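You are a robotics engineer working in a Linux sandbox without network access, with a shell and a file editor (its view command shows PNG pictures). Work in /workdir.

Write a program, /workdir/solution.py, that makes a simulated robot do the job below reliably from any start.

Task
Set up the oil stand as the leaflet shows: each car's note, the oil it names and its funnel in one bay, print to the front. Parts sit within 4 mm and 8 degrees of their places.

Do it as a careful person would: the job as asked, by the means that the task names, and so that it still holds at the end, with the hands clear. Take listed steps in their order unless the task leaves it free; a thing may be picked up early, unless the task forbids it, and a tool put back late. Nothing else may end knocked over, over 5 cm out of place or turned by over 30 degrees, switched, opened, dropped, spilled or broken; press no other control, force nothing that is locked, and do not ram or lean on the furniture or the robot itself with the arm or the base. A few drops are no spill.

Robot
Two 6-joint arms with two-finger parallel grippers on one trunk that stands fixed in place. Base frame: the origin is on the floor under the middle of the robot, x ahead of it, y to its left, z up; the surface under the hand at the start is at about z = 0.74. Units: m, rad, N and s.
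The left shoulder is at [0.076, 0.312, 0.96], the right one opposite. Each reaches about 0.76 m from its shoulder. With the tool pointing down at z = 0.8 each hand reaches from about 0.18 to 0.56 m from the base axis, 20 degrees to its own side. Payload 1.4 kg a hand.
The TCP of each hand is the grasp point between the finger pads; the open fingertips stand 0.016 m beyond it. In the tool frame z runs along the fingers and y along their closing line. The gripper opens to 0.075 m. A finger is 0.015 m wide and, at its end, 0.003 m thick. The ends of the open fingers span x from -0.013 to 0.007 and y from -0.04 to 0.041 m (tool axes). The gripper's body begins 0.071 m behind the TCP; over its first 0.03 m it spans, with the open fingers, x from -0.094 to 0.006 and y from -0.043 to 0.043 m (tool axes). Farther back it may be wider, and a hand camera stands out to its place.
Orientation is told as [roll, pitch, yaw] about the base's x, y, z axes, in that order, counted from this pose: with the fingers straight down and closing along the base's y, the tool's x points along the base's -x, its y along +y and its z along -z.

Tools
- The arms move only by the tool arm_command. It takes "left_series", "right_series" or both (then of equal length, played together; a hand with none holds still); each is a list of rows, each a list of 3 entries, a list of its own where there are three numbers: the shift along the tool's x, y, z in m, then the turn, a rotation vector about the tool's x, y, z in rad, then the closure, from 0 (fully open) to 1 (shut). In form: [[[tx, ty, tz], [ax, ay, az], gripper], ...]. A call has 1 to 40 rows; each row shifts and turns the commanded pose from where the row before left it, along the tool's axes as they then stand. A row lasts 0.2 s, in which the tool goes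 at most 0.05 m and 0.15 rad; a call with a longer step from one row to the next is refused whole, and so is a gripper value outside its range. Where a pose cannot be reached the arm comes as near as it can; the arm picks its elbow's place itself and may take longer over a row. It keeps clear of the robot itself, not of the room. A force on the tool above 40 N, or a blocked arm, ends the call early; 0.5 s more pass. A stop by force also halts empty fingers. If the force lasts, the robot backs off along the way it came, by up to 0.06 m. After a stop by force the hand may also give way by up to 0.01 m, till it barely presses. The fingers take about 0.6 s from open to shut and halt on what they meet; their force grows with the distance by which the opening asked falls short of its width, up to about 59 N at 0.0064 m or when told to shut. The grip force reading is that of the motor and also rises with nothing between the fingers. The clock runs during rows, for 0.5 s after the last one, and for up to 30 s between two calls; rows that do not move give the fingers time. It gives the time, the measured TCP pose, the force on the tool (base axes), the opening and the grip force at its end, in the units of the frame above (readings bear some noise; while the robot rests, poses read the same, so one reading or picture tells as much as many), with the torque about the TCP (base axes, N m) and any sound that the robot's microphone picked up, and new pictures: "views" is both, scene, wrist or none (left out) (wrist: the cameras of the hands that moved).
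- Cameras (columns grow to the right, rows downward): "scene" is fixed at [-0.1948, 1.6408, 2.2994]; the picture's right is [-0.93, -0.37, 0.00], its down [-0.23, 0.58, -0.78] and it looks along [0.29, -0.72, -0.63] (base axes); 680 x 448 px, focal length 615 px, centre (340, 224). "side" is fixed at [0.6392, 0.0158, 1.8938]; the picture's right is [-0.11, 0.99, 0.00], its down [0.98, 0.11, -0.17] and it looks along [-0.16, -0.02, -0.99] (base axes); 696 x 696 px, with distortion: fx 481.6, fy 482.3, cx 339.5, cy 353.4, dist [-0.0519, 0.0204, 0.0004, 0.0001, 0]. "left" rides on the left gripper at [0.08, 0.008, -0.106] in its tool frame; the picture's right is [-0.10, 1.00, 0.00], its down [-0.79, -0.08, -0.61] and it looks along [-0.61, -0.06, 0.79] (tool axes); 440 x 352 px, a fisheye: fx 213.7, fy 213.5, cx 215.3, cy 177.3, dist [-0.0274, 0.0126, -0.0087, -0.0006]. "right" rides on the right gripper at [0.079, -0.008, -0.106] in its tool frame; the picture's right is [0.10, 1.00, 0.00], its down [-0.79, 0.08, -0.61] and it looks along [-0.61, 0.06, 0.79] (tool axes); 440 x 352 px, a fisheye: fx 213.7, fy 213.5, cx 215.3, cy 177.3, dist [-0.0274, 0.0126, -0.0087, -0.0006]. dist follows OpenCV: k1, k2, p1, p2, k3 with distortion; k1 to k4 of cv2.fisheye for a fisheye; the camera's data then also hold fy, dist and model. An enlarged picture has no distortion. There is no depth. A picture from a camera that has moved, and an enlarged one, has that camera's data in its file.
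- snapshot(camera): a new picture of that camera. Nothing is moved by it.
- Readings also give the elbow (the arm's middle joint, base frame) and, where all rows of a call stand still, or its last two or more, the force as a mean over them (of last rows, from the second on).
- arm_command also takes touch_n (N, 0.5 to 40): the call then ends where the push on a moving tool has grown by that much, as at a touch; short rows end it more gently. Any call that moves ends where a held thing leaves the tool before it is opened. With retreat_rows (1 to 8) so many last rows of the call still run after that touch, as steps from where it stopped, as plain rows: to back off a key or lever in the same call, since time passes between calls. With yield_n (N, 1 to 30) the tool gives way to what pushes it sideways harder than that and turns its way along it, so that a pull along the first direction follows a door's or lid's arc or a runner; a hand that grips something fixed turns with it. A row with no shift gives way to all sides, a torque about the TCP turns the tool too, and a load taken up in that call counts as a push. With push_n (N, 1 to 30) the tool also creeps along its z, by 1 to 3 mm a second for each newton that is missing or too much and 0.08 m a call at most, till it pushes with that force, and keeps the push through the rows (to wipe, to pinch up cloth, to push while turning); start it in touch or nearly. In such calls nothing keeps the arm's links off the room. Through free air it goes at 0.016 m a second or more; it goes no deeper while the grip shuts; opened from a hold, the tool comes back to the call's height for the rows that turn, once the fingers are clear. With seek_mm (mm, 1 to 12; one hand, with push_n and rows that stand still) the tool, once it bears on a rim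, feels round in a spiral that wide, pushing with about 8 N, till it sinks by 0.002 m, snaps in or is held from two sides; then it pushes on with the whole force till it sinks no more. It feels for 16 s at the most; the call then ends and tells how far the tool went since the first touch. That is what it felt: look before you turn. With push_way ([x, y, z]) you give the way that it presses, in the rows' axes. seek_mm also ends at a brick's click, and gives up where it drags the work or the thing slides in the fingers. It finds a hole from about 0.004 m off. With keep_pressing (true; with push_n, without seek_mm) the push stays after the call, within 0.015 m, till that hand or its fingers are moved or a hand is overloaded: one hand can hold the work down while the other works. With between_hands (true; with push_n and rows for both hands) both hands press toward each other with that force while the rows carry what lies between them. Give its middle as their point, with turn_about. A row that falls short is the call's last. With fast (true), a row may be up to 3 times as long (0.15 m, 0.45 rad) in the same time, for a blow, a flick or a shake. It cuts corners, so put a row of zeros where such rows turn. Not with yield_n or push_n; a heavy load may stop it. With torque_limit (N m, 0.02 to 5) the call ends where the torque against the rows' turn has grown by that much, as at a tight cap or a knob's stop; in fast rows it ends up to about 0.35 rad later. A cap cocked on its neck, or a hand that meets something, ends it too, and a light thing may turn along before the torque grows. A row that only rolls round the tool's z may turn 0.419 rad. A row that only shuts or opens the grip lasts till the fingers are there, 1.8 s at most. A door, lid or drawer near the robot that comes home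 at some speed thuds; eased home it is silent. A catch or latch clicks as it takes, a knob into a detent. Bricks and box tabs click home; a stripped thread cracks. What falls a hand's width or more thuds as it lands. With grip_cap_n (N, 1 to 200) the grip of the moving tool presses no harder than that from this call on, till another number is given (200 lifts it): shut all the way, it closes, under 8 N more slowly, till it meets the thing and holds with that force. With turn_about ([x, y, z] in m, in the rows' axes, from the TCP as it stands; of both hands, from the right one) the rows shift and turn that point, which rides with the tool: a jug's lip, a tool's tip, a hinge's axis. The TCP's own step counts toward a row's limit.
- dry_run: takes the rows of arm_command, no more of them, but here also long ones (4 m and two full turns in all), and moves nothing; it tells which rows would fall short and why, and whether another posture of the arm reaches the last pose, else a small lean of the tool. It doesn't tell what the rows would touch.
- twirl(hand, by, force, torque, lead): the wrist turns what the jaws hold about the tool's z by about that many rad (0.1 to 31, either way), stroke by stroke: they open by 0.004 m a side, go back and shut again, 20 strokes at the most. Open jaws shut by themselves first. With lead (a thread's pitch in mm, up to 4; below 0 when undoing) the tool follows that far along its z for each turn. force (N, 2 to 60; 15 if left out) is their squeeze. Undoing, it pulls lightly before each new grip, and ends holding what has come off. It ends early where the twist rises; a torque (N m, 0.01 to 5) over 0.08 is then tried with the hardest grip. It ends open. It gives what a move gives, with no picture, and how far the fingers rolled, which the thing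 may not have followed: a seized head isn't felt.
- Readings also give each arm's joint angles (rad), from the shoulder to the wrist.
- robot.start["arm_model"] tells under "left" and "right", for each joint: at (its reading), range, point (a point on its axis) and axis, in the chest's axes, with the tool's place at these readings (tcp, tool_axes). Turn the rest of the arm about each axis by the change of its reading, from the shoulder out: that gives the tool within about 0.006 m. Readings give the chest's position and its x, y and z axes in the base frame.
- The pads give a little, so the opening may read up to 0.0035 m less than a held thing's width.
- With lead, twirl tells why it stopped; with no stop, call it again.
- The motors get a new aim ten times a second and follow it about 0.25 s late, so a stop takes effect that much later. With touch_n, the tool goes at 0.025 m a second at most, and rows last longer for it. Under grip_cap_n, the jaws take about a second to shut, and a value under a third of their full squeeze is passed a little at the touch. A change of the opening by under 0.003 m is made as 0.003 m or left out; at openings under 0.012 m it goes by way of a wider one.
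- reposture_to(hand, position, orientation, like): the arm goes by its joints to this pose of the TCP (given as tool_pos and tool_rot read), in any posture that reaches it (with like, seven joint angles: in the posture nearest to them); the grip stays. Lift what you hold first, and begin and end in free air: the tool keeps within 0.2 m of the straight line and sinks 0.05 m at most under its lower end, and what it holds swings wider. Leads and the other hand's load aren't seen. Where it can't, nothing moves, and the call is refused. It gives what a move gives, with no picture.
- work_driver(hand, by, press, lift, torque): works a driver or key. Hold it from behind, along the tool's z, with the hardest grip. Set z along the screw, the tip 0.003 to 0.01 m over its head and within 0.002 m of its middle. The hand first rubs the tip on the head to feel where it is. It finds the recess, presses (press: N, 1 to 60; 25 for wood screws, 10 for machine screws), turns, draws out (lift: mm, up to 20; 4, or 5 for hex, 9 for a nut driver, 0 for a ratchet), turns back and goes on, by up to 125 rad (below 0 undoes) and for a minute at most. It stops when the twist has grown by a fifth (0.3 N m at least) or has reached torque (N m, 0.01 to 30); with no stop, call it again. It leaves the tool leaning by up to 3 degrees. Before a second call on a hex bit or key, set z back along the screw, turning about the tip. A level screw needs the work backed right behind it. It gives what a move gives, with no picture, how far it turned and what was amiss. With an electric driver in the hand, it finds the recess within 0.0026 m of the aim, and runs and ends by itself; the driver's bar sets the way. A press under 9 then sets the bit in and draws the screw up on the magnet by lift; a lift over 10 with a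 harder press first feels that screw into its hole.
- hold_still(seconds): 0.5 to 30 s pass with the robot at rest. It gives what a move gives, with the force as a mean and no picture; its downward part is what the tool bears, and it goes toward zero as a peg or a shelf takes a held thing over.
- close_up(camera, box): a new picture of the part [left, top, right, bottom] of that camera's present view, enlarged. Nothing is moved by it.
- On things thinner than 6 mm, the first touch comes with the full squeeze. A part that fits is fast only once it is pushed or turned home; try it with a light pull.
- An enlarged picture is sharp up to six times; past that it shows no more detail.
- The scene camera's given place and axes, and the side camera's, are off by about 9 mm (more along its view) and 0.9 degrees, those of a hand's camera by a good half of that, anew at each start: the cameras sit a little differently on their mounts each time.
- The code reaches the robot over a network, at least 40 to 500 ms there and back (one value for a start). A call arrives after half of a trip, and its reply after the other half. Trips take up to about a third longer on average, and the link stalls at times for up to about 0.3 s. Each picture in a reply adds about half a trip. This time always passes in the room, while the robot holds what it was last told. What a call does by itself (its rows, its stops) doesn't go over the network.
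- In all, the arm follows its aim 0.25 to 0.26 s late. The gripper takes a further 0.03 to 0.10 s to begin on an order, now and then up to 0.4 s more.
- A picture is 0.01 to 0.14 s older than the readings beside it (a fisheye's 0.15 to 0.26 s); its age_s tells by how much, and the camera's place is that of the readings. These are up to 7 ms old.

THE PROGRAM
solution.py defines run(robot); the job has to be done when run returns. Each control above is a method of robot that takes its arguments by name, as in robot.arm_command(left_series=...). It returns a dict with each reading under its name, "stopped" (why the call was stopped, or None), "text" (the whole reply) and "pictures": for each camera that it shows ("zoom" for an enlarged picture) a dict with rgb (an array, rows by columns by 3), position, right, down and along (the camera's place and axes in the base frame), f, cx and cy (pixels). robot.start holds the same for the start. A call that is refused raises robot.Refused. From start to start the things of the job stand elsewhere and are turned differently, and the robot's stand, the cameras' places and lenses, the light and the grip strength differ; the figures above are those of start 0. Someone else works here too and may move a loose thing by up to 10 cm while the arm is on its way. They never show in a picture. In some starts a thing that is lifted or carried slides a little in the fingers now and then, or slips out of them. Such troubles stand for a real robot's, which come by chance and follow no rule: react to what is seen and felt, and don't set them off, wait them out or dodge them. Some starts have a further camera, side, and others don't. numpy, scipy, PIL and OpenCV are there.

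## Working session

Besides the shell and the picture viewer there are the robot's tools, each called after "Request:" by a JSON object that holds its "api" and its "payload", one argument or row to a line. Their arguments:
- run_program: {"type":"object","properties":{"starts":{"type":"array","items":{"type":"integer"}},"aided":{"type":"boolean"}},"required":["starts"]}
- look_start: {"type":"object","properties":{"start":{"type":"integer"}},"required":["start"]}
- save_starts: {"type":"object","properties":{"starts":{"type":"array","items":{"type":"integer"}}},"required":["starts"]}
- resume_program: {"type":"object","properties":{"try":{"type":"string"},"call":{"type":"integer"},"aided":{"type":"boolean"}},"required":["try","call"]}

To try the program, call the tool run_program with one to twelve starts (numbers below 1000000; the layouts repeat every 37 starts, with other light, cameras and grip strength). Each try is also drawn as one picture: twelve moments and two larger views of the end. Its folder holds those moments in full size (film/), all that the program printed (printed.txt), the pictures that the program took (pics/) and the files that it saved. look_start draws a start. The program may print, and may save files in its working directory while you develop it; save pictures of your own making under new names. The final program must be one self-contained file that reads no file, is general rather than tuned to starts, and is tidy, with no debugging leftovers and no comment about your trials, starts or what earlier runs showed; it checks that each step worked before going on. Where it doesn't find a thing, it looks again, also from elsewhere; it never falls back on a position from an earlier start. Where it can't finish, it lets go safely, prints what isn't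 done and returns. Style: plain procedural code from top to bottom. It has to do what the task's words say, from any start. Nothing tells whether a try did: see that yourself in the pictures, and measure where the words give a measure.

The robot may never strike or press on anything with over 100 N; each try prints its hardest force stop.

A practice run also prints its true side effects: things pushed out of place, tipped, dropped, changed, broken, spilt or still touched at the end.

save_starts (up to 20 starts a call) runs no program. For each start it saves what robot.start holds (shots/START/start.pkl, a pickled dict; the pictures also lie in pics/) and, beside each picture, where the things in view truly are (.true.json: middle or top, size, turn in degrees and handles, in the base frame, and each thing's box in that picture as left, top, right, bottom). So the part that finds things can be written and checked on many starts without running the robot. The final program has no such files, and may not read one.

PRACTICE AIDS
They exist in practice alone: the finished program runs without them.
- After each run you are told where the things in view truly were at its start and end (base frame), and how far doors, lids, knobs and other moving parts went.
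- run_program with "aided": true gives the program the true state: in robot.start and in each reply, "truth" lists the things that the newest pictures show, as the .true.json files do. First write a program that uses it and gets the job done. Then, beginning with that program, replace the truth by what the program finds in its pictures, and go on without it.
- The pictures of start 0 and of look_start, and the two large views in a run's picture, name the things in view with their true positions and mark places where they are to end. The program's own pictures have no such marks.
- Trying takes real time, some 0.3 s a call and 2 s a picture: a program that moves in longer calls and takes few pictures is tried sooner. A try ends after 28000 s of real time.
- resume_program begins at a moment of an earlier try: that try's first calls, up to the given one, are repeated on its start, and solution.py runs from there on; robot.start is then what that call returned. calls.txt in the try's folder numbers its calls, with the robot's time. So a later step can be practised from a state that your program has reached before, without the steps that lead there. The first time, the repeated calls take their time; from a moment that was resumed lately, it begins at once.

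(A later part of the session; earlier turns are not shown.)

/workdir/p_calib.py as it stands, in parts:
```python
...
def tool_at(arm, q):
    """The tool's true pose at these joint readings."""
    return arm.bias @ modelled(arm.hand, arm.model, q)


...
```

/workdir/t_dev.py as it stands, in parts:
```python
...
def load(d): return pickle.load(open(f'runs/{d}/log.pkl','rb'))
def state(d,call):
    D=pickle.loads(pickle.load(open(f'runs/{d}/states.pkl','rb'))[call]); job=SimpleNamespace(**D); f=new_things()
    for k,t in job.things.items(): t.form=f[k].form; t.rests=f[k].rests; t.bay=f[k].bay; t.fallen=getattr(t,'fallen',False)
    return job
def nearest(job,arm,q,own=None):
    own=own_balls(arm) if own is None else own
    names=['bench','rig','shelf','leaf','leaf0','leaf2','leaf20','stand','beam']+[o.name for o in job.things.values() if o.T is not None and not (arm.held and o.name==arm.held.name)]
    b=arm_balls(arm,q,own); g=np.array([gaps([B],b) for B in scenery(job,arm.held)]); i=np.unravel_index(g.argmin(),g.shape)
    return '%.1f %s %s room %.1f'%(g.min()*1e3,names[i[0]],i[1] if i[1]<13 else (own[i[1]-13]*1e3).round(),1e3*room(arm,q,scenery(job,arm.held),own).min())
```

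```bash
cd /workdir; ./pr 033_start41 | cut -c1-175
```

```text
PLAN call 375 orange note stop w68 cost 10.7 left yaw -180 lean 80 y 0 to [-202 -129.2 1 90.7 -52.4 90.7]
378 1106 pre-grasp orange note m 0.97/0.97/52 at [-40 285.5 1.1] r [-69.2 -68.6 -69.5] true [-39.5 283 1.] yaw 180 tilt 90
382 1114 gripped orange note miss [1.4 0 0.6] [-0 -0.2 -0.1] w 67.3 F [-0.6 -0.4 3.1] g 8
386 1130 in hand orange note m 0.77/0.77/85 at [-186.5 -154 22.5] r [91.7 -52.5 89.4] d [-2.1 0.1 1 0.2 1.2 0.1] stand 0.79 true [-186.5 -153 23.] yaw 30 tilt 90
390 1139 hover orange note miss [0.2 -1.3 2.2] [-0.3 0.1 0.2] w 67.3 F [0.1 1 1.1] g 8
391 1140 in hand orange note m 0.81/0.81/85 at [-190.4 -152 10.7] r [90.6 -52.1 90.3] d [-0.3 -0.1 0.3 0.2 0.1 0.2] stand 0.77 true [-190.5 -151 11.] yaw 30 tilt 89
395 1148 hover orange note miss [1.6 1.6 0.9] [-0.1 -0 0.4] w 67.3 F [-0.9 1 0.7] g 8
396 1149 bottom orange note miss [-2.3 -0.7 0.3] [0 0.1 -0.5] w 67.4 F [0.7 -0.8 1.8] g 8
397 1150 in hand orange note m 0.95/0.95/85 at [-191.8 -148.7 1.8] r [90.2 -52.1 91.1] d [1 0 -0.4 -0.2 -0.7 -0.3] stand 0.76 true [-191.5 -148 2.] yaw 30 tilt 90
401 1155 find orange note m 0.95/0.95/94 at [-192 -149 1.7] r [91.3 -52.6 90.7] true [-191.5 -148 1.] yaw 30 tilt 90
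404 1171 find orange note m 0.97/0.97/177 at [-191.8 -149.2 1.2] r [91.3 -52.4 90.8] true [-191.5 -148 1.] yaw 30 tilt 90
PLAN call 404 orange note stop w68 cost 6.3 right yaw -180 lean 60 y -0 to [-67.9 215.5 4 0 -0 180.]
407 1183 pre-grasp orange note m 0.95/0.95/92 at [-191.1 -148.3 2.8] r [91.8 -52.5 90.2] true [-191.5 -148 1.] yaw 30 tilt 90
410 1188 gripped orange note miss [0.6 1.3 -0.6] [-0.2 -0.2 -0.1] w 67.4 F [1 -0.4 0.9] g 7
413 1200 in hand orange note m 0.69/0.69/78 at [-61 212.2 64.7] r [-0.8 0.1 179.4] d [0.6 0.1 3.3 0.1 -0.7 -0.3] stand 0.71 true [-60.5 211 64.] yaw 89 tilt 0
414 1203 hover orange note miss [-10.4 -25.9 -4.3] [-3.6 1.4 0.1] w 67.4 F [-0.8 -0.4 0.3] g 7
415 1204 in hand orange note m 0.91/0.91/78 at [-76.9 190.1 47.6] r [-3.8 -19.8 -178.3] d [-0.8 0.2 0.7 -0.2 1 -0.3] stand 0.71 true [-76.5 189 47.] yaw 90 tilt 13
419 1212 hover orange note miss [-9.4 -23.6 -2.2] [-3.5 1.5 -0.1] w 67.4 F [-0.3 -0.3 0.8] g 7
420 1215 down 1 orange note miss [-5.2 -23.1 10.4] [-3.5 -0.3 -0.7] w 67.4 F [-1.1 -1.1 1.9] g 8
421 1223 down 9 orange note miss [-8.1 -24.5 -2.7] [-3.4 1.5 -0.4] w 67.4 F [1.2 0.3 0.3] g 8
423 1233 bottom orange note miss [0.3 1 -7.7] [-2.2 0.9 -2.] w 67.7 F [1.3 5.9 2.2] g 8
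424 1234 in hand orange note m 0.87/0.87/32 at [-69.1 214.6 22.8] r [-1.5 -0.4 178.2] d [-2.2 -0 -1.8 -1.7 -1.8 2.2] stand 0.00 true [-77.5 215 23.] yaw 89 tilt 21
428 1241 find orange note m 0.29/0.50/92 at [-56.7 221.1 46.7] r [-6.1 -1.5 173.3] true [-111.5 215 1.] yaw 91 tilt 90
SETBACK no free way for the right arm
430 1255 find orange note m 0.43/0.52/94 at [-53.5 223.2 46.6] r [1.2 1.3 139.7] true [-111.5 215 1.] yaw 91 tilt 90
 STOP call 431 stopped in row 40 (right hand): the arm was blocked; the commanded pose is now the measured one
SETBACK the right arm ended early: stopped in row 40 (right hand): the arm was blocked; the commanded pose is now the measured one
433 1267 find orange note m 0.00/0.00/0 at [-67.9 215.5 28.] r [0 -0 180.] true [-111.5 215 1.] yaw 91 tilt 90
436 1278 find orange note m 0.58/0.58/82 at [-121.5 213.7 17.9] r [-89.4 -59.4 -51.9] true [-111.5 215 1.] yaw 91 tilt 90
439 1288 find orange note m 0.83/0.83/154 at [-111.8 215.5 1.5] r [1.9 -90.9 -0.4] true [-111.5 215 1.] yaw 91 tilt 90
441 1298 find orange note m 0.85/0.85/235 at [-111.8 215.2 1.3] r [2 -90.8 -0.5] true [-111.5 215 1.] yaw 91 tilt 90
PLAN call 441 orange note stop w68 cost 10.7 left yaw -180 lean 80 y -0 to [-202 54.2 1 -90.7 -52.4 -90.7]
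444 1316 pre-grasp orange note m 0.94/0.94/92 at [-112.6 215.8 3.1] r [-125.1 -2.6 -129.] true [-111.5 215 1.] yaw 91 tilt 90
447 1321 gripped orange note miss [-0.4 1.2 -0.8] [0.4 0 0.3] w 67.4 F [1 0.4 3.4] g 7
450 1329 in hand orange note m 0.95/0.95/80 at [-189.3 78 19.8] r [-93.7 -54.4 -88.3] d [-3.1 0.1 1.8 0.1 3.3 -0.2] stand 0.83 true [-190.5 78 20.] yaw 150 tilt 92
454 1337 hover orange note miss [0.5 -0.4 0.7] [-0.1 -0.1 -0.4] w 67.4 F [-0.4 0.5 0.2] g 7
455 1338 in hand orange note m 0.90/0.90/82 at [-189.6 74.8 9.4] r [-91.2 -52.3 -90.8] d [-0.3 0 0.1 -0.1 0.2 -0.1] stand 0.82 true [-190.5 75 10.] yaw 150 tilt 89
457 1342 hover orange note miss [0.1 -0.3 0.2] [-0.1 0.2 -0.] w 67.4 F [-1.4 0.2 0.9] g 7
458 1343 bottom orange note miss [0.9 0.4 -0.9] [0.1 0.2 0.1] w 67.4 F [-0.1 -0.1 1.7] g 8
459 1344 in hand orange note m 0.81/0.81/81 at [-189.7 74.3 1.3] r [-89.9 -52.3 -90.7] d [0.9 0.1 -0.5 0.1 -0.7 -0.5] stand 0.83 true [-190.5 74 1.] yaw 150 tilt 89
463 1350 find orange note m 0.96/0.96/92 at [-189.7 74 1.3] r [-91.7 -53.2 -90.1] true [-190.5 74 1.] yaw 150 tilt 90
466 1362 find orange note m 0.95/0.95/146 at [-189.8 74.1 0.8] r [-91.1 -52.6 -90.5] true [-190.5 74 1.] yaw 150 tilt 90
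PLAN call 466 orange note stop w68 cost 6.5 left yaw -180 lean 60 y -0 to [16.1 215.4 4 0 -0 180.]
470 1377 pre-grasp orange note m 0.98/0.98/92 at [-190 73.6 1.3] r [-90.8 -51.9 -90.2] true [-190.5 74 1.] yaw 150 tilt 90
473 1382 gripped orange note miss [2.3 -1.6 0.7] [-0.1 -0.2 0.5] w 67.4 F [0.4 -0.2 1.6] g 8
477 1395 in hand orange note m 0.29/0.41/84 at [5.6 216.2 45.3] r [-5.7 0.8 -179.3] d [17.2 0.3 1.9 -0.9 3.8 -0.] stand 0.84 true [14.5 215 61.] yaw 90 tilt 0
479 1404 watched orange note m 0.16/0.40/109 at [22.2 217.4 40.8] r [-6.1 0.9 -178.9] d [12.7 1.4 18.6 -1.4 4.1 -0.2] stand 0.84 true [14.5 215 61.] yaw 90 tilt 1
480 1407 hover orange note miss [0.1 0.2 0.9] [-0.1 -0.2 -0.1] w 67.5 F [0.3 0.8 1.] g 8
481 1408 in hand orange note m 0.57/0.59/72 at [-12.8 211.8 47.9] r [-5.8 1.3 -177.6] d [16.2 -1.8 -22.9 2 4 -8.] stand 0.81 true [17.5 215 51.] yaw 90 tilt 9
482 1409 watched orange note m 0.18/0.43/85 at [14.3 212.9 41.7] r [-4.9 1 -178.3] d [8.5 -1.3 3.6 2.6 3.3 -7.8] stand 0.81 true [17.5 215 51.] yaw 90 tilt 9
483 1412 hover orange note miss [0.5 0.4 -0.6] [0 -0.2 0.1] w 67.5 F [0.5 -0.5 0.] g 8
484 1413 down 1 orange note miss [-0.1 0.4 3.4] [-0 0 0.1] w 67.5 F [0 -0.2 -0.2] g 8
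485 1417 bottom orange note miss [2.6 0.2 0.8] [0.2 -0.4 0.2] w 67.5 F [0.1 -1.2 0.4] g 8
486 1418 in hand orange note m 0.62/0.72/33 at [19.3 215.7 27.9] r [0.3 1.4 -179.6] d [0.4 0 0.3 -0.4 0.3 0.5] stand 0.00 true [17.5 214 28.] yaw 90 tilt 3
487 1420 watched orange note m 0.38/0.72/33 at [19.3 215.7 27.9] r [0.3 1.4 -179.6] d [0.4 0 0.3 -0.4 0.3 0.5] stand 0.00 true [17.5 214 28.] yaw 90 tilt 4
492 1426 find orange note m 0.74/0.74/81 at [17.9 215.3 27.7] r [-0.4 2.2 178.4] true [18.5 214 28.] yaw 90 tilt 5
PLAN call 492 orange note set w2 cost 1.2 left yaw -90 lean -0 y -11 to [-60.5 78 10.4 0 -6.5 0.]
496 1446 pre-grasp orange note m 0.93/0.93/42 at [19.9 214.3 27.6] r [-2 -2.3 -179.6] true [18.5 214 28.] yaw 90 tilt 5
499 1451 gripped orange note miss [-2 1.2 -1.8] [0.1 0.5 -0.1] w 1.0 F [-0.5 -0.4 1.2] g 52
503 1468 in hand orange note m 0.73/0.73/44 at [-63.7 80.3 65.6] r [0.5 -6.7 0.4] d [0.2 -0 -0 -0.2 0.2 0.] stand 0.77 true [-63.5 81 66.] yaw -90 tilt 7
505 1474 watched orange note m 0.82/0.82/147 at [-63.7 80 65.5] r [-0.9 -6.8 0.3] d [0.5 -0.1 -0.2 -0.3 -1.2 0.1] stand 0.77 true [-63.5 80 65.] yaw -90 tilt 7
506 1477 hover orange note miss [-0.4 0.2 1.7] [-0 -0.2 -0.3] w 1.0 F [-1.9 1.5 0.9] g 52
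507 1478 in hand orange note m 0.65/0.65/44 at [-63.8 78.5 59.5] r [-8.5 -7.4 -0.6] d [0.3 0.1 0.1 -0.7 0.6 -0.3] stand 0.75 true [-64.5 79 60.] yaw -92 tilt 11
508 1479 watched orange note m 0.80/0.80/147 at [-63.7 78.8 58.9] r [-8.2 -7.6 -0.8] d [0.6 -0 0.8 -0.9 0.9 -0.1] stand 0.75 true [-64.5 79 60.] yaw -92 tilt 11
510 1483 hover orange note miss [0.1 0.1 1.4] [0 -0 -0.1] w 1.0 F [-0.2 1.1 0.] g 52
511 1485 down 1 orange note miss [0.2 0.1 9.7] [0.2 0.3 0.2] w 1.0 F [0.2 -1.4 6.] g 52
512 1492 down 9 orange note miss [1.7 0.9 2.9] [-0.1 -0.5 0.1] w 1.0 F [-0.1 1.2 0.6] g 52
513 1497 bottom orange note miss [1.1 0.9 -0.8] [-0 0 0.4] w 1.0 F [-0.6 0.8 2.] g 52
514 1498 in hand orange note m 0.40/0.99/14 at [-61.8 78.8 33.6] r [-0.1 -6.5 0.2] d [0 -0 -0 0 -0.1 0.2] stand 0.76 true [-62.5 79 35.] yaw -90 tilt 5
515 1499 watched orange note m 0.68/0.85/71 at [-61.6 78.3 34.6] r [-0.5 -6.9 0.2] d [-0.3 0 -1 -0.3 -0.5 0.2] stand 0.76 true [-62.5 79 35.] yaw -90 tilt 5
520 1505 find orange note m 0.88/0.88/125 at [-62.3 77.9 34.9] r [-1.5 -8.3 -0.] true [-62.5 79 34.] yaw -90 tilt 6
DONE orange note 520 cpu 58 true [-62.5 79 34.] yaw -90 tilt 6
PLAN call 520 blue note stop w68 cost 10.4 right yaw 0 lean -65 y 0 to [-190 -126 1 69.3 -69.3 69.3]
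524 1530 pre-grasp blue note m 0.93/0.93/91 at [-104.1 12.3 6.9] r [16.7 -96 20.] true [-106.5 11 7.] yaw -67 tilt 99
528 1538 gripped blue note miss [2.1 0.7 -1.5] [0.5 0 0.] w 67.4 F [-0.5 -0.2 0.8] g 9
531 1546 in hand blue note m 0.92/0.94/83 at [-189.9 -149.6 23.] r [69.7 -70.4 69.1] d [0.4 0.2 0.5 0.1 -0.7 -0.3] stand 0.77 true [-190.5 -151 24.] yaw 0 tilt 92
534 1552 hover blue note miss [-0.5 0.3 -0.2] [-0.2 -0.1 0.3] w 67.4 F [-0.5 -0.6 1.1] g 10
535 1553 in hand blue note m 0.94/0.97/83 at [-189.6 -151.2 9.5] r [69.2 -69 69.4] d [0.1 0 -0.3 0 0.1 -0.1] stand 0.77 true [-189.5 -153 10.] yaw 0 tilt 91
537 1557 hover blue note miss [0.4 0 0.3] [-0.1 0.2 -0.] w 67.4 F [0.3 0.5 0.6] g 9
538 1559 bottom blue note miss [0.1 -0.3 2.1] [0 0 -0.] w 67.3 F [-1.7 -2.3 8.3] g 9
539 1560 in hand blue note m 0.94/0.97/83 at [-190.9 -150.1 3.2] r [68.9 -69.1 69.5] d [-0.4 0 0.1 0.1 0.5 0.1] stand 0.72 true [-190.5 -152 3.] yaw 0 tilt 92
543 1565 find blue note m 0.98/0.98/60 at [-190.7 -151.8 0.6] r [68.6 -68.7 69.3] true [-190.5 -152 1.] yaw 0 tilt 90
545 1571 find blue note m 0.99/0.99/118 at [-190.8 -151.7 0.6] r [68.7 -68.8 69.3] true [-190.5 -152 1.] yaw 0 tilt 90
PLAN call 545 blue note stop w68 cost 6.1 right yaw -180 lean 60 y -0 to [-67.9 215.5 4 0 -0 180.]
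549 1588 pre-grasp blue note m 0.99/0.99/92 at [-190.2 -151.7 0.7] r [68.7 -68.9 69.2] true [-190.5 -152 1.] yaw 0 tilt 90
552 1594 gripped blue note miss [0.8 2.6 0.5] [0.2 0.2 0.1] w 67.5 F [-0.4 -0.3 2.4] g 6
556 1608 in hand blue note m 0.95/0.95/77 at [-65.9 215 53.9] r [-1.7 -1.7 -179.6] d [3.1 0.2 3.6 0.4 1.1 -1.] stand 0.79 true [-64.5 213 53.] yaw 91 tilt 1
557 1612 hover blue note miss [-8.4 -21.1 -4.4] [-3.6 1.1 -0.2] w 67.5 F [0.2 0.8 0.4] g 7
558 1613 in hand blue note m 0.93/0.93/77 at [-77 193.1 45.9] r [2.3 19.6 178.9] d [-0.2 0.1 0.2 -0.1 0.2 -0.] stand 0.85 true [-75.5 191 45.] yaw 90 tilt 13
562 1621 hover blue note miss [-11.2 -25.8 -14.3] [-5.2 2.5 0.1] w 67.5 F [0.3 -0.2 0.8] g 7
563 1624 down 1 blue note miss [-7.2 -30.9 -3.4] [-6.8 0.5 -0.7] w 67.5 F [-0.4 -1 2.4] g 7
565 1636 bottom blue note miss [1.1 1 -7.7] [-0.5 0.4 0.1] w 67.5 F [0 -0.2 -0.6] g 7
566 1636 in hand blue note m 0.92/0.96/32 at [-66.6 217 21.3] r [-0.2 1.6 -179.7] d [-0.3 -0 -0.2 -1 -0.2 1.2] stand 0.00 true [-78.5 216 24.] yaw 92 tilt 36
570 1642 find blue note m 0.08/0.25/46 at [-70.7 213.6 20.1] r [3 -0.6 179.2] true [-99.5 219 8.] yaw 90 tilt 72
573 1658 find blue note m 0.88/0.88/177 at [-99.9 221 11.5] r [-0 -106.2 -0.5] true [-99.5 219 8.] yaw 90 tilt 72
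575 1668 find blue note m 0.88/0.88/274 at [-99.8 220.3 10.5] r [0.6 -108.7 -0.3] true [-99.5 219 8.] yaw 90 tilt 72
PLAN call 575 blue note stop w68 cost 5.9 left yaw -180 lean 60 y -0 to [16.1 215.4 4 0 -0 180.]
578 1683 pre-grasp blue note m 0.99/0.99/92 at [-99.5 218.7 9.2] r [-104.3 0.6 -146.3] true [-99.5 219 8.] yaw 90 tilt 72
581 1689 gripped blue note miss [-1.6 0.5 -3.1] [0.2 0.1 0.1] w 67.7 F [0.3 -0.2 0.6] g 8
584 1699 in hand blue note m 0.97/0.97/78 at [14.8 215.7 61.4] r [2.7 0.5 179.7] d [-1.9 -0 1.8 0.2 1.5 -0.3] stand 0.81 true [13.5 214 61.] yaw 89 tilt 2
585 1702 hover blue note miss [-0.6 0.2 0.5] [-0.1 -0.2 -0.1] w 67.7 F [0.1 1 0.8] g 9
586 1703 in hand blue note m 0.92/0.92/78 at [16.2 216 51.3] r [1.6 -14.4 179.3] d [-0.5 -0 0.1 0.1 1.2 0.2] stand 0.82 true [13.5 215 51.] yaw 89 tilt 9
587 1705 hover blue note miss [0.4 0.3 -0.7] [-0 -0 -0.1] w 67.7 F [1.1 0.2 -0.5] g 9
588 1706 down 1 blue note miss [1.6 0.3 5.9] [-0.2 -0.5 -0.] w 67.7 F [-0.1 -0.4 0.1] g 9
589 1711 bottom blue note miss [1.9 2.1 0.7] [0.1 -0.8 0.3] w 67.7 F [0.5 -0.4 0.4] g 9
590 1712 in hand blue note m 0.83/0.83/33 at [18.1 216.2 28.4] r [1.1 -0.3 -179.8] d [0 0 0.1 0.1 -0 -0.2] stand 0.00 true [15.5 214 28.] yaw 90 tilt 2
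594 1717 find blue note m 0.88/0.88/46 at [14.9 215.3 27.] r [-0.3 0.3 179.7] true [16.5 215 28.] yaw 90 tilt 0
596 1726 find blue note m 0.85/0.85/131 at [16.1 215.3 27.] r [2.3 -0.2 -179.6] true [16.5 215 28.] yaw 90 tilt 0
PLAN call 596 blue note set w2 cost 1.2 left yaw -90 lean -0 y -11 to [-60.5 0 10.4 0 -6.5 0.]
600 1742 pre-grasp blue note m 0.93/0.93/42 at [17.3 215.5 27.6] r [1 0 -179.9] true [16.5 215 28.] yaw 90 tilt 0
604 1749 gripped blue note miss [-1.3 0.8 -2.4] [-0.3 0.5 0.2] w 1.0 F [0.7 0.1 1.] g 52
608 1766 in hand blue note m 0.96/0.96/42 at [-61.9 2.1 67.2] r [-0.6 -6.6 0.2] d [-0.3 -0.1 -0.2 0.1 -0.4 0.2] stand 0.69 true [-61.5 2 67.] yaw -90 tilt 7
610 1772 watched blue note m 0.86/0.86/138 at [-61.9 1.7 67.5] r [0.5 -6.6 0.2] d [-1.1 -0.1 -0.3 0.1 0.7 0.3] stand 0.69 true [-61.5 2 67.] yaw -90 tilt 7
612 1777 hover blue note miss [-0.4 0.2 0.2] [-0.1 0.1 0.1] w 1.0 F [0.5 -0.3 -0.5] g 51
613 1778 in hand blue note m 0.64/0.64/41 at [-63 1.6 57.5] r [-8.8 -6.7 -0.4] d [0.2 -0.1 -0.1 -0.2 0.3 0.1] stand 0.67 true [-62.5 2 57.] yaw -91 tilt 12
614 1779 watched blue note m 0.77/0.77/140 at [-63 1.6 58.7] r [-8.6 -6.7 -0.4] d [-0.2 -0 -1.2 -0.2 0.4 0.1] stand 0.67 true [-62.5 2 57.] yaw -91 tilt 12
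618 1787 hover blue note miss [-0.4 -0.1 2.5] [-0.4 -0 -0.1] w 1.0 F [-0.9 -0.3 -0.1] g 52
619 1789 down 1 blue note miss [0.8 0.7 1.9] [-0.1 0.1 0.1] w 1.0 F [1.1 -2.6 1.2] g 51
620 1794 bottom blue note miss [0.1 0.3 1.3] [-0 0 0.] w 1.0 F [-1.1 1.3 1.8] g 52
621 1795 in hand blue note m 0.63/0.90/21 at [-63 16.8 20.1] r [33.5 -4.6 -0.4] d [5.5 -1.9 25.3 1.5 33.4 2.2] stand 0.70 true [-62.5 1 35.] yaw -90 tilt 7
622 1796 watched blue note m 0.37/0.89/30 at [-62.7 -1.1 30.2] r [-1.3 -6.6 -0.2] d [-0.8 -0.5 5.4 -0.1 -1.2 0.1] stand 0.70 true [-62.5 1 35.] yaw -90 tilt 7
627 1802 find blue note m 0.64/0.64/117 at [-63.6 -0.5 36.2] r [0.3 -4.3 -0.1] true [-62.5 1 34.] yaw -90 tilt 6
630 1826 find blue note m 0.66/0.66/162 at [-64.2 -0.3 34.5] r [0 -0 0.6] true [-62.5 1 34.] yaw -90 tilt 6
DONE blue note 630 cpu 108 true [-62.5 1 34.] yaw -90 tilt 6
PLAN call 630 green note stop w68 cost 6.1 left yaw -0 lean 65 y 0 to [-202 -39.2 1 46.7 80.9 -46.7]
634 1852 pre-grasp green note m 0.92/0.92/100 at [-114.4 -79.3 0.5] r [3.3 90.3 -3.5] true [-115.5 -78 1.] yaw -95 tilt 90
639 1861 gripped green note miss [1.2 0.2 0.8] [0.1 0.1 -0.3] w 67.5 F [-1.1 0.9 1.6] g 6
642 1868 in hand green note m 0.94/0.94/124 at [-190.4 -62.9 21.9] r [46.8 81.6 -46.5] d [-1.7 -0.1 1 -0.2 0.5 -0.1] stand 0.76 true [-191.5 -62 21.] yaw -150 tilt 90
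643 1870 hover green note miss [0.4 0.3 -0.7] [-0.2 -0 0.1] w 67.5 F [0.1 -0.3 -0.1] g 7
644 1871 in hand green note m 0.90/0.90/124 at [-190.8 -60 8.5] r [46.8 81.2 -46.8] d [-0.2 0 -0.2 0.2 0.3 0.1] stand 0.76 true [-191.5 -58 8.] yaw -150 tilt 89
645 1873 hover green note miss [-0.1 0 1.] [-0.1 -0.1 -0.] w 67.5 F [-0.8 0.1 -0.6] g 7
646 1874 bottom green note miss [0.6 1.1 1.1] [-0.1 -0.1 -0.1] w 67.5 F [-0.2 0.3 0.4] g 7
647 1875 in hand green note m 0.98/0.98/125 at [-190.2 -59.7 1.8] r [46.8 80.9 -47.] d [0.1 0.1 0.3 0.1 0.1 0.] stand 0.75 true [-190.5 -58 1.] yaw -150 tilt 90
651 1880 find green note m 0.95/0.95/100 at [-189.8 -59.1 1.1] r [46.3 80.9 -46.7] true [-190.5 -58 1.] yaw -150 tilt 90
654 1894 find green note m 0.93/0.93/268 at [-191 -58.1 2.3] r [46.8 81.6 -46.8] true [-190.5 -58 1.] yaw -150 tilt 90
PLAN call 654 green note set w68 cost 1.8 right yaw -0 lean 65 y 0 to [-60.5 -78 10.4 0 4 0.]
657 1903 pre-grasp green note m 0.96/0.96/132 at [-190.2 -58.1 1.7] r [46.3 79.6 -47.1] true [-190.5 -58 1.] yaw -150 tilt 90
660 1908 gripped green note miss [-2.2 -0.9 -0.8] [-0.1 0.5 -0.1] w 67.3 F [-0.2 -1.3 0.1] g 8
663 1919 in hand green note m 0.82/0.82/117 at [-57 -79.5 64.] r [-0.2 5.3 0.4] d [2 0.2 2.5 -0.2 0.9 -0.] stand 0.78 true [-58.5 -80 64.] yaw -90 tilt 5
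667 1928 hover green note miss [-0.8 -1 0.4] [-0.1 -0.1 -0.2] w 67.3 F [1.1 1.4 -0.7] g 8
668 1928 in hand green note m 0.78/0.78/117 at [-59.7 -77.8 58.] r [9 4.7 -0.] d [-0.7 0.1 1 -0.3 0.9 -0.1] stand 0.78 true [-61.5 -79 58.] yaw -91 tilt 10
669 1931 hover green note miss [-0.5 -0.9 -0.5] [0.2 0 0.1] w 67.3 F [-1.4 -0.6 0.] g 8
670 1932 down 1 green note miss [3.4 1.4 9.5] [0.5 -1.3 -0.4] w 67.3 F [-0.7 -1.5 2.] g 8
671 1940 down 9 green note miss [2.9 2.3 9.4] [0.3 -0.9 -0.4] w 67.3 F [-1.1 -0.6 1.9] g 8
672 1948 down 9 green note miss [0.4 1.2 3.6] [-0.4 0.2 0.2] w 67.3 F [-0.1 0.4 -0.8] g 8
673 1952 bottom green note miss [1.3 0.7 -0.7] [0.2 -0 0.1] w 67.4 F [0.6 -0.5 -0.3] g 9
674 1953 in hand green note m 0.83/0.83/74 at [-51 -76.6 36.] r [0.2 3.6 0.2] d [-4.5 0 4.8 -0 -0.2 -0.1] stand 0.87 true [-64.5 -78 36.] yaw -90 tilt 21
676 1956 in hand green note m 0.49/0.55/118 at [-49.6 -76.4 66.9] r [-0.3 5.4 0.6] d [-0.9 -0 0.4 0 1.5 -0.2] stand 0.76 true [-64.5 -77 67.] yaw -90 tilt 21
678 1961 hover green note miss [-0.1 -0.1 -0.7] [0.1 0.2 -0.1] w 67.4 F [-0.9 -0.2 0.5] g 8
679 1962 in hand green note m 0.72/0.72/118 at [-61.6 -77.2 58.2] r [9.4 7.5 -0.2] d [-0.7 -0 -1.4 0.2 3.6 0.2] stand 0.74 true [-73.5 -77 58.] yaw -91 tilt 22
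680 1964 hover green note miss [0.8 0.8 -0.1] [-0.3 0 0.1] w 67.4 F [0.2 -0.5 0.4] g 8
681 1966 down 1 green note miss [0.5 -0.3 4.] [0.1 0.1 -0.3] w 67.4 F [-0.7 -0.2 0.2] g 8
682 1970 bottom green note miss [0.8 0.7 -0.6] [0.3 -0.3 -0.1] w 67.4 F [0.3 -1.2 0.2] g 9
683 1971 in hand green note m 0.84/0.86/72 at [-56.8 -76.6 35.5] r [0.2 4.2 -0.1] d [-0.9 0 0.9 0.2 0.5 -0.1] stand 0.89 true [-68.5 -78 34.] yaw -90 tilt 16
687 1977 find green note m 0.47/0.48/66 at [-51.8 -72.3 14.9] r [0.8 6.6 -0.1] true [-101.5 -68 7.] yaw -97 tilt 78
689 1984 find green note m 0.72/0.72/252 at [-101.9 -68.4 8.2] r [5.7 78.7 -4.6] true [-101.5 -68 7.] yaw -97 tilt 78
692 2003 find green note m 0.76/0.76/386 at [-102.1 -68.4 8.2] r [5.8 78.8 -4.8] true [-101.5 -68 7.] yaw -97 tilt 78
PLAN call 692 green note stop w68 cost 6.1 left yaw -0 lean 70 y 0 to [-202 -39.2 1 46.7 80.9 -46.7]
695 2021 pre-grasp green note m 0.87/0.87/125 at [-101.3 -68.4 7.1] r [6 77.4 -3.8] true [-101.5 -68 7.] yaw -97 tilt 78
701 2031 gripped green note miss [2.9 -1.2 -1.8] [-0.1 -0.2 -0.] w 67.4 F [0.4 -0.7 -0.2] g 10
704 2039 in hand green note m 0.88/0.92/121 at [-188.7 -62.8 22.5] r [47.1 82.9 -46.4] d [-2.3 0.1 1 0.6 1.5 -0.2] stand 0.78 true [-189.5 -61 22.] yaw -150 tilt 91
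705 2041 hover green note miss [0.1 -0.2 0.] [-0.1 0.1 -0.] w 67.4 F [-0.2 -0.3 1.1] g 10
706 2042 in hand green note m 0.85/0.87/120 at [-189.3 -60.5 9.3] r [46.7 81.2 -47.4] d [-0.5 0.1 0.5 0.3 0.1 0.3] stand 0.77 true [-190.5 -59 9.] yaw -150 tilt 89
707 2044 hover green note miss [-0.2 0.3 1.1] [-0.1 -0.1 -0.1] w 67.4 F [-0.5 0 1.1] g 10
708 2045 bottom green note miss [-0.5 1.6 3.5] [0.2 0.1 -0.] w 67.3 F [-1.1 2.3 5.6] g 10
709 2046 in hand green note m 0.80/0.83/119 at [-189.8 -59.5 5.7] r [47.1 81.3 -46.8] d [-0.4 0 0.1 0.2 0.5 0.2] stand 0.78 true [-191.5 -57 5.] yaw -150 tilt 89
713 2051 find green note m 0.94/0.94/101 at [-190.4 -58.3 0.9] r [46.5 81.1 -47.] true [-190.5 -57 1.] yaw -150 tilt 90
716 2065 find green note m 0.93/0.93/268 at [-190.9 -57.7 1.7] r [46.7 81.3 -46.9] true [-190.5 -57 1.] yaw -150 tilt 90
PLAN call 716 green note set w68 cost 1.9 right yaw -0 lean 65 y 0 to [-60.5 -78 10.4 0 4 0.]
719 2074 pre-grasp green note m 0.96/0.96/132 at [-190.6 -56.8 2.2] r [45.9 79.5 -47.4] true [-190.5 -57 1.] yaw -150 tilt 90
722 2080 gripped green note miss [-1.3 0.2 -0.9] [0.1 0.4 -0.] w 67.4 F [0.3 -1.4 3.6] g 8
725 2091 in hand green note m 0.78/0.78/118 at [-57 -78.5 62.] r [-0.1 8.6 0.3] d [1 -0 3.1 0.1 4.5 0.1] stand 0.76 true [-58.5 -79 62.] yaw -89 tilt 6
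729 2100 hover green note miss [-1.5 -0.2 -0.2] [-0.2 0.2 0.2] w 67.4 F [0.3 -1.1 0.4] g 8
730 2101 in hand green note m 0.80/0.80/118 at [-60.1 -78.6 58.2] r [8.8 3.9 0.1] d [-0.1 0.3 0.5 -0.4 -0.2 -0.] stand 0.79 true [-60.5 -79 58.] yaw -90 tilt 9
732 2105 hover green note miss [-0.4 0.5 -0.4] [0 0 0.4] w 67.4 F [0.1 1.6 0.5] g 8
733 2107 down 1 green note miss [-0.4 0.5 5.1] [-0.2 0.1 -0.1] w 67.4 F [0.9 0.1 0.6] g 8
734 2112 bottom green note miss [1 0.1 -0.3] [0 -0.3 -0.1] w 67.4 F [-0.4 -0.2 0.5] g 8
735 2112 in hand green note m 0.78/0.78/72 at [-57.2 -76.8 34.2] r [0.1 3.1 -0.3] d [-0.1 0 0.2 0.3 -0.4 0.] stand 0.88 true [-59.5 -78 34.] yaw -90 tilt 3
739 2118 find green note m 0.84/0.84/86 at [-59.5 -76.4 34.] r [-0.1 2 -2.2] true [-59.5 -78 34.] yaw -90 tilt 4
741 2124 find green note m 0.74/0.74/172 at [-59.1 -76.5 33.9] r [0.1 5.4 0.2] true [-59.5 -78 34.] yaw -90 tilt 4
DONE green note 741 cpu 140 true [-59.5 -78 34.] yaw -90 tilt 4
CPU 140 CLOCK 2124
```

```bash
cd /workdir; cat > t4.py <<'EOF'
M=pickle.load(open('runs/033_start41/moves.pkl','rb'))
job=state('033_start41',404)
for c,h,q,q0,q1,held,sag in M:
    if 425<=c<=433:
        arm=job.arms[h]
        print(c,h,len(q),'from',np.degrees(q0).round(),'to',np.degrees(q[-1]).round(),'ended',np.degrees(q1).round(),'sag',np.degrees(sag).round(1))
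        if c==431:
            for x in list(q[::4])+[q1]: print('    ',np.degrees(x).round(),(tool_at(arm,x)[:3,3]*1e3).round(),nearest(job,arm,x))
EOF
./mk t4.py; sed -n '429,433p' runs/033_start41/calls.txt
```

```text
425 right 11 from [ 68.  72.  46.  28. -55. -51.] to [ 68.  83.  25.  43. -56. -54.] ended [ 68.  92.   5.  53. -56. -55.] sag [-0.1 -0.6  1.7 -0.8 -0.   0.3]
426 right 1 from [ 68.  83.  25.  43. -56. -54.] to [ 68.  83.  25.  43. -56. -54.] ended [ 68.  92.   5.  54. -56. -55.] sag [-0.1 -0.6  1.7 -0.8 -0.   0.3]
427 right 7 from [ 68.  83.  25.  43. -56. -54.] to [ 72.  75.  34.  47. -58. -60.] ended [ 72.  90.   5.  64. -57. -61.] sag [-0.1 -0.6  1.7 -0.8 -0.   0.3]
428 right 1 from [ 72.  75.  34.  47. -58. -60.] to [ 72.  75.  34.  47. -58. -60.] ended [ 72.  90.   5.  64. -57. -61.] sag [-0.  -3.4  3.4 -3.4 -0.1  0.6]
429 right 1 from [ 72.  75.  34.  47. -58. -60.] to [ 72.  75.  34.  47. -58. -60.] ended [ 72.  90.   5.  64. -57. -61.] sag [-0.  -3.4  3.4 -3.4 -0.1  0.6]
430 right 1 from [ 72.  75.  34.  47. -58. -60.] to [ 72.  75.  34.  47. -58. -60.] ended [ 72.  90.   5.  64. -57. -61.] sag [-0.  -3.4  3.4 -3.4 -0.1  0.6]
431 right 45 from [ 72.  75.  34.  47. -58. -60.] to [-55. -15. 104.  77.   0.   1.] ended [-41.  55.   0.  90.  -8.  -1.] sag [-0.  -3.4  3.4 -3.4 -0.1  0.6]
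     [ 72.  76.  33.  48. -58. -60.] [-126.  214.   63.] 23.4 bench [  82.    0. -112.   25.] room 23.4
     [ 71.  81.  17.  56. -57. -55.] [-111.  214.   85.] 30.0 bench 0 room 30.0
     [ 67.  64.  28.  43. -56. -37.] [-69. 214. 215.] 30.0 bench 0 room 30.0
     [ 65.  60.  32.  40. -55. -33.] [-55. 201. 240.] 30.0 bench 0 room 30.0
     [ 59.  56.  36.  42. -52. -32.] [-11. 147. 250.] 30.0 bench 0 room 30.0
     [ 47.  48.  43.  46. -47. -28.] [ 47.  39. 267.] 30.0 bench 0 room 30.0
     [ 31.  38.  53.  51. -39. -24.] [  78. -112.  286.] 30.0 bench 0 room 30.0
     [ 12.  26.  64.  57. -31. -18.] [  48. -279.  302.] 30.0 bench 0 room 30.0
     [ -9.  13.  77.  63. -21. -12.] [ -45. -413.  310.] 30.0 bench 0 room 30.0
     [-30.   0.  89.  69. -11.  -6.] [-168. -480.  309.] 30.0 bench 0 room 30.0
     [-47. -11.  99.  75.  -3.  -1.] [-266. -484.  302.] 30.0 bench 0 room 30.0
     [-55. -15. 104.  77.   0.   1.] [-300. -474.  297.] 30.0 bench 0 room 30.0
     [-41.  55.   0.  90.  -8.  -1.] [ -57. -647.  338.] 30.0 bench 0 room 30.0
432 right 1 from [-41.  42.  28.  76.  -8.  -1.] to [-41.  42.  28.  76.  -8.  -1.] ended [-41.  55.   0.  90.  -8.  -1.] sag [-0.  -3.4  3.4 -3.4 -0.1  0.6]
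433 right 1 from [-41.  42.  28.  76.  -8.  -1.] to [-41.  42.  28.  76.  -8.  -1.] ended [-41.  55.   0.  90.  -8.  -1.] sag [-0.  -3.4  3.4 -3.4 -0.1  0.6]
429 1253.6 s arm_command
430 1254.7 s arm_command
431 1265.2 s arm_command
432 1266.2 s arm_command
433 1267.1 s arm_command
```

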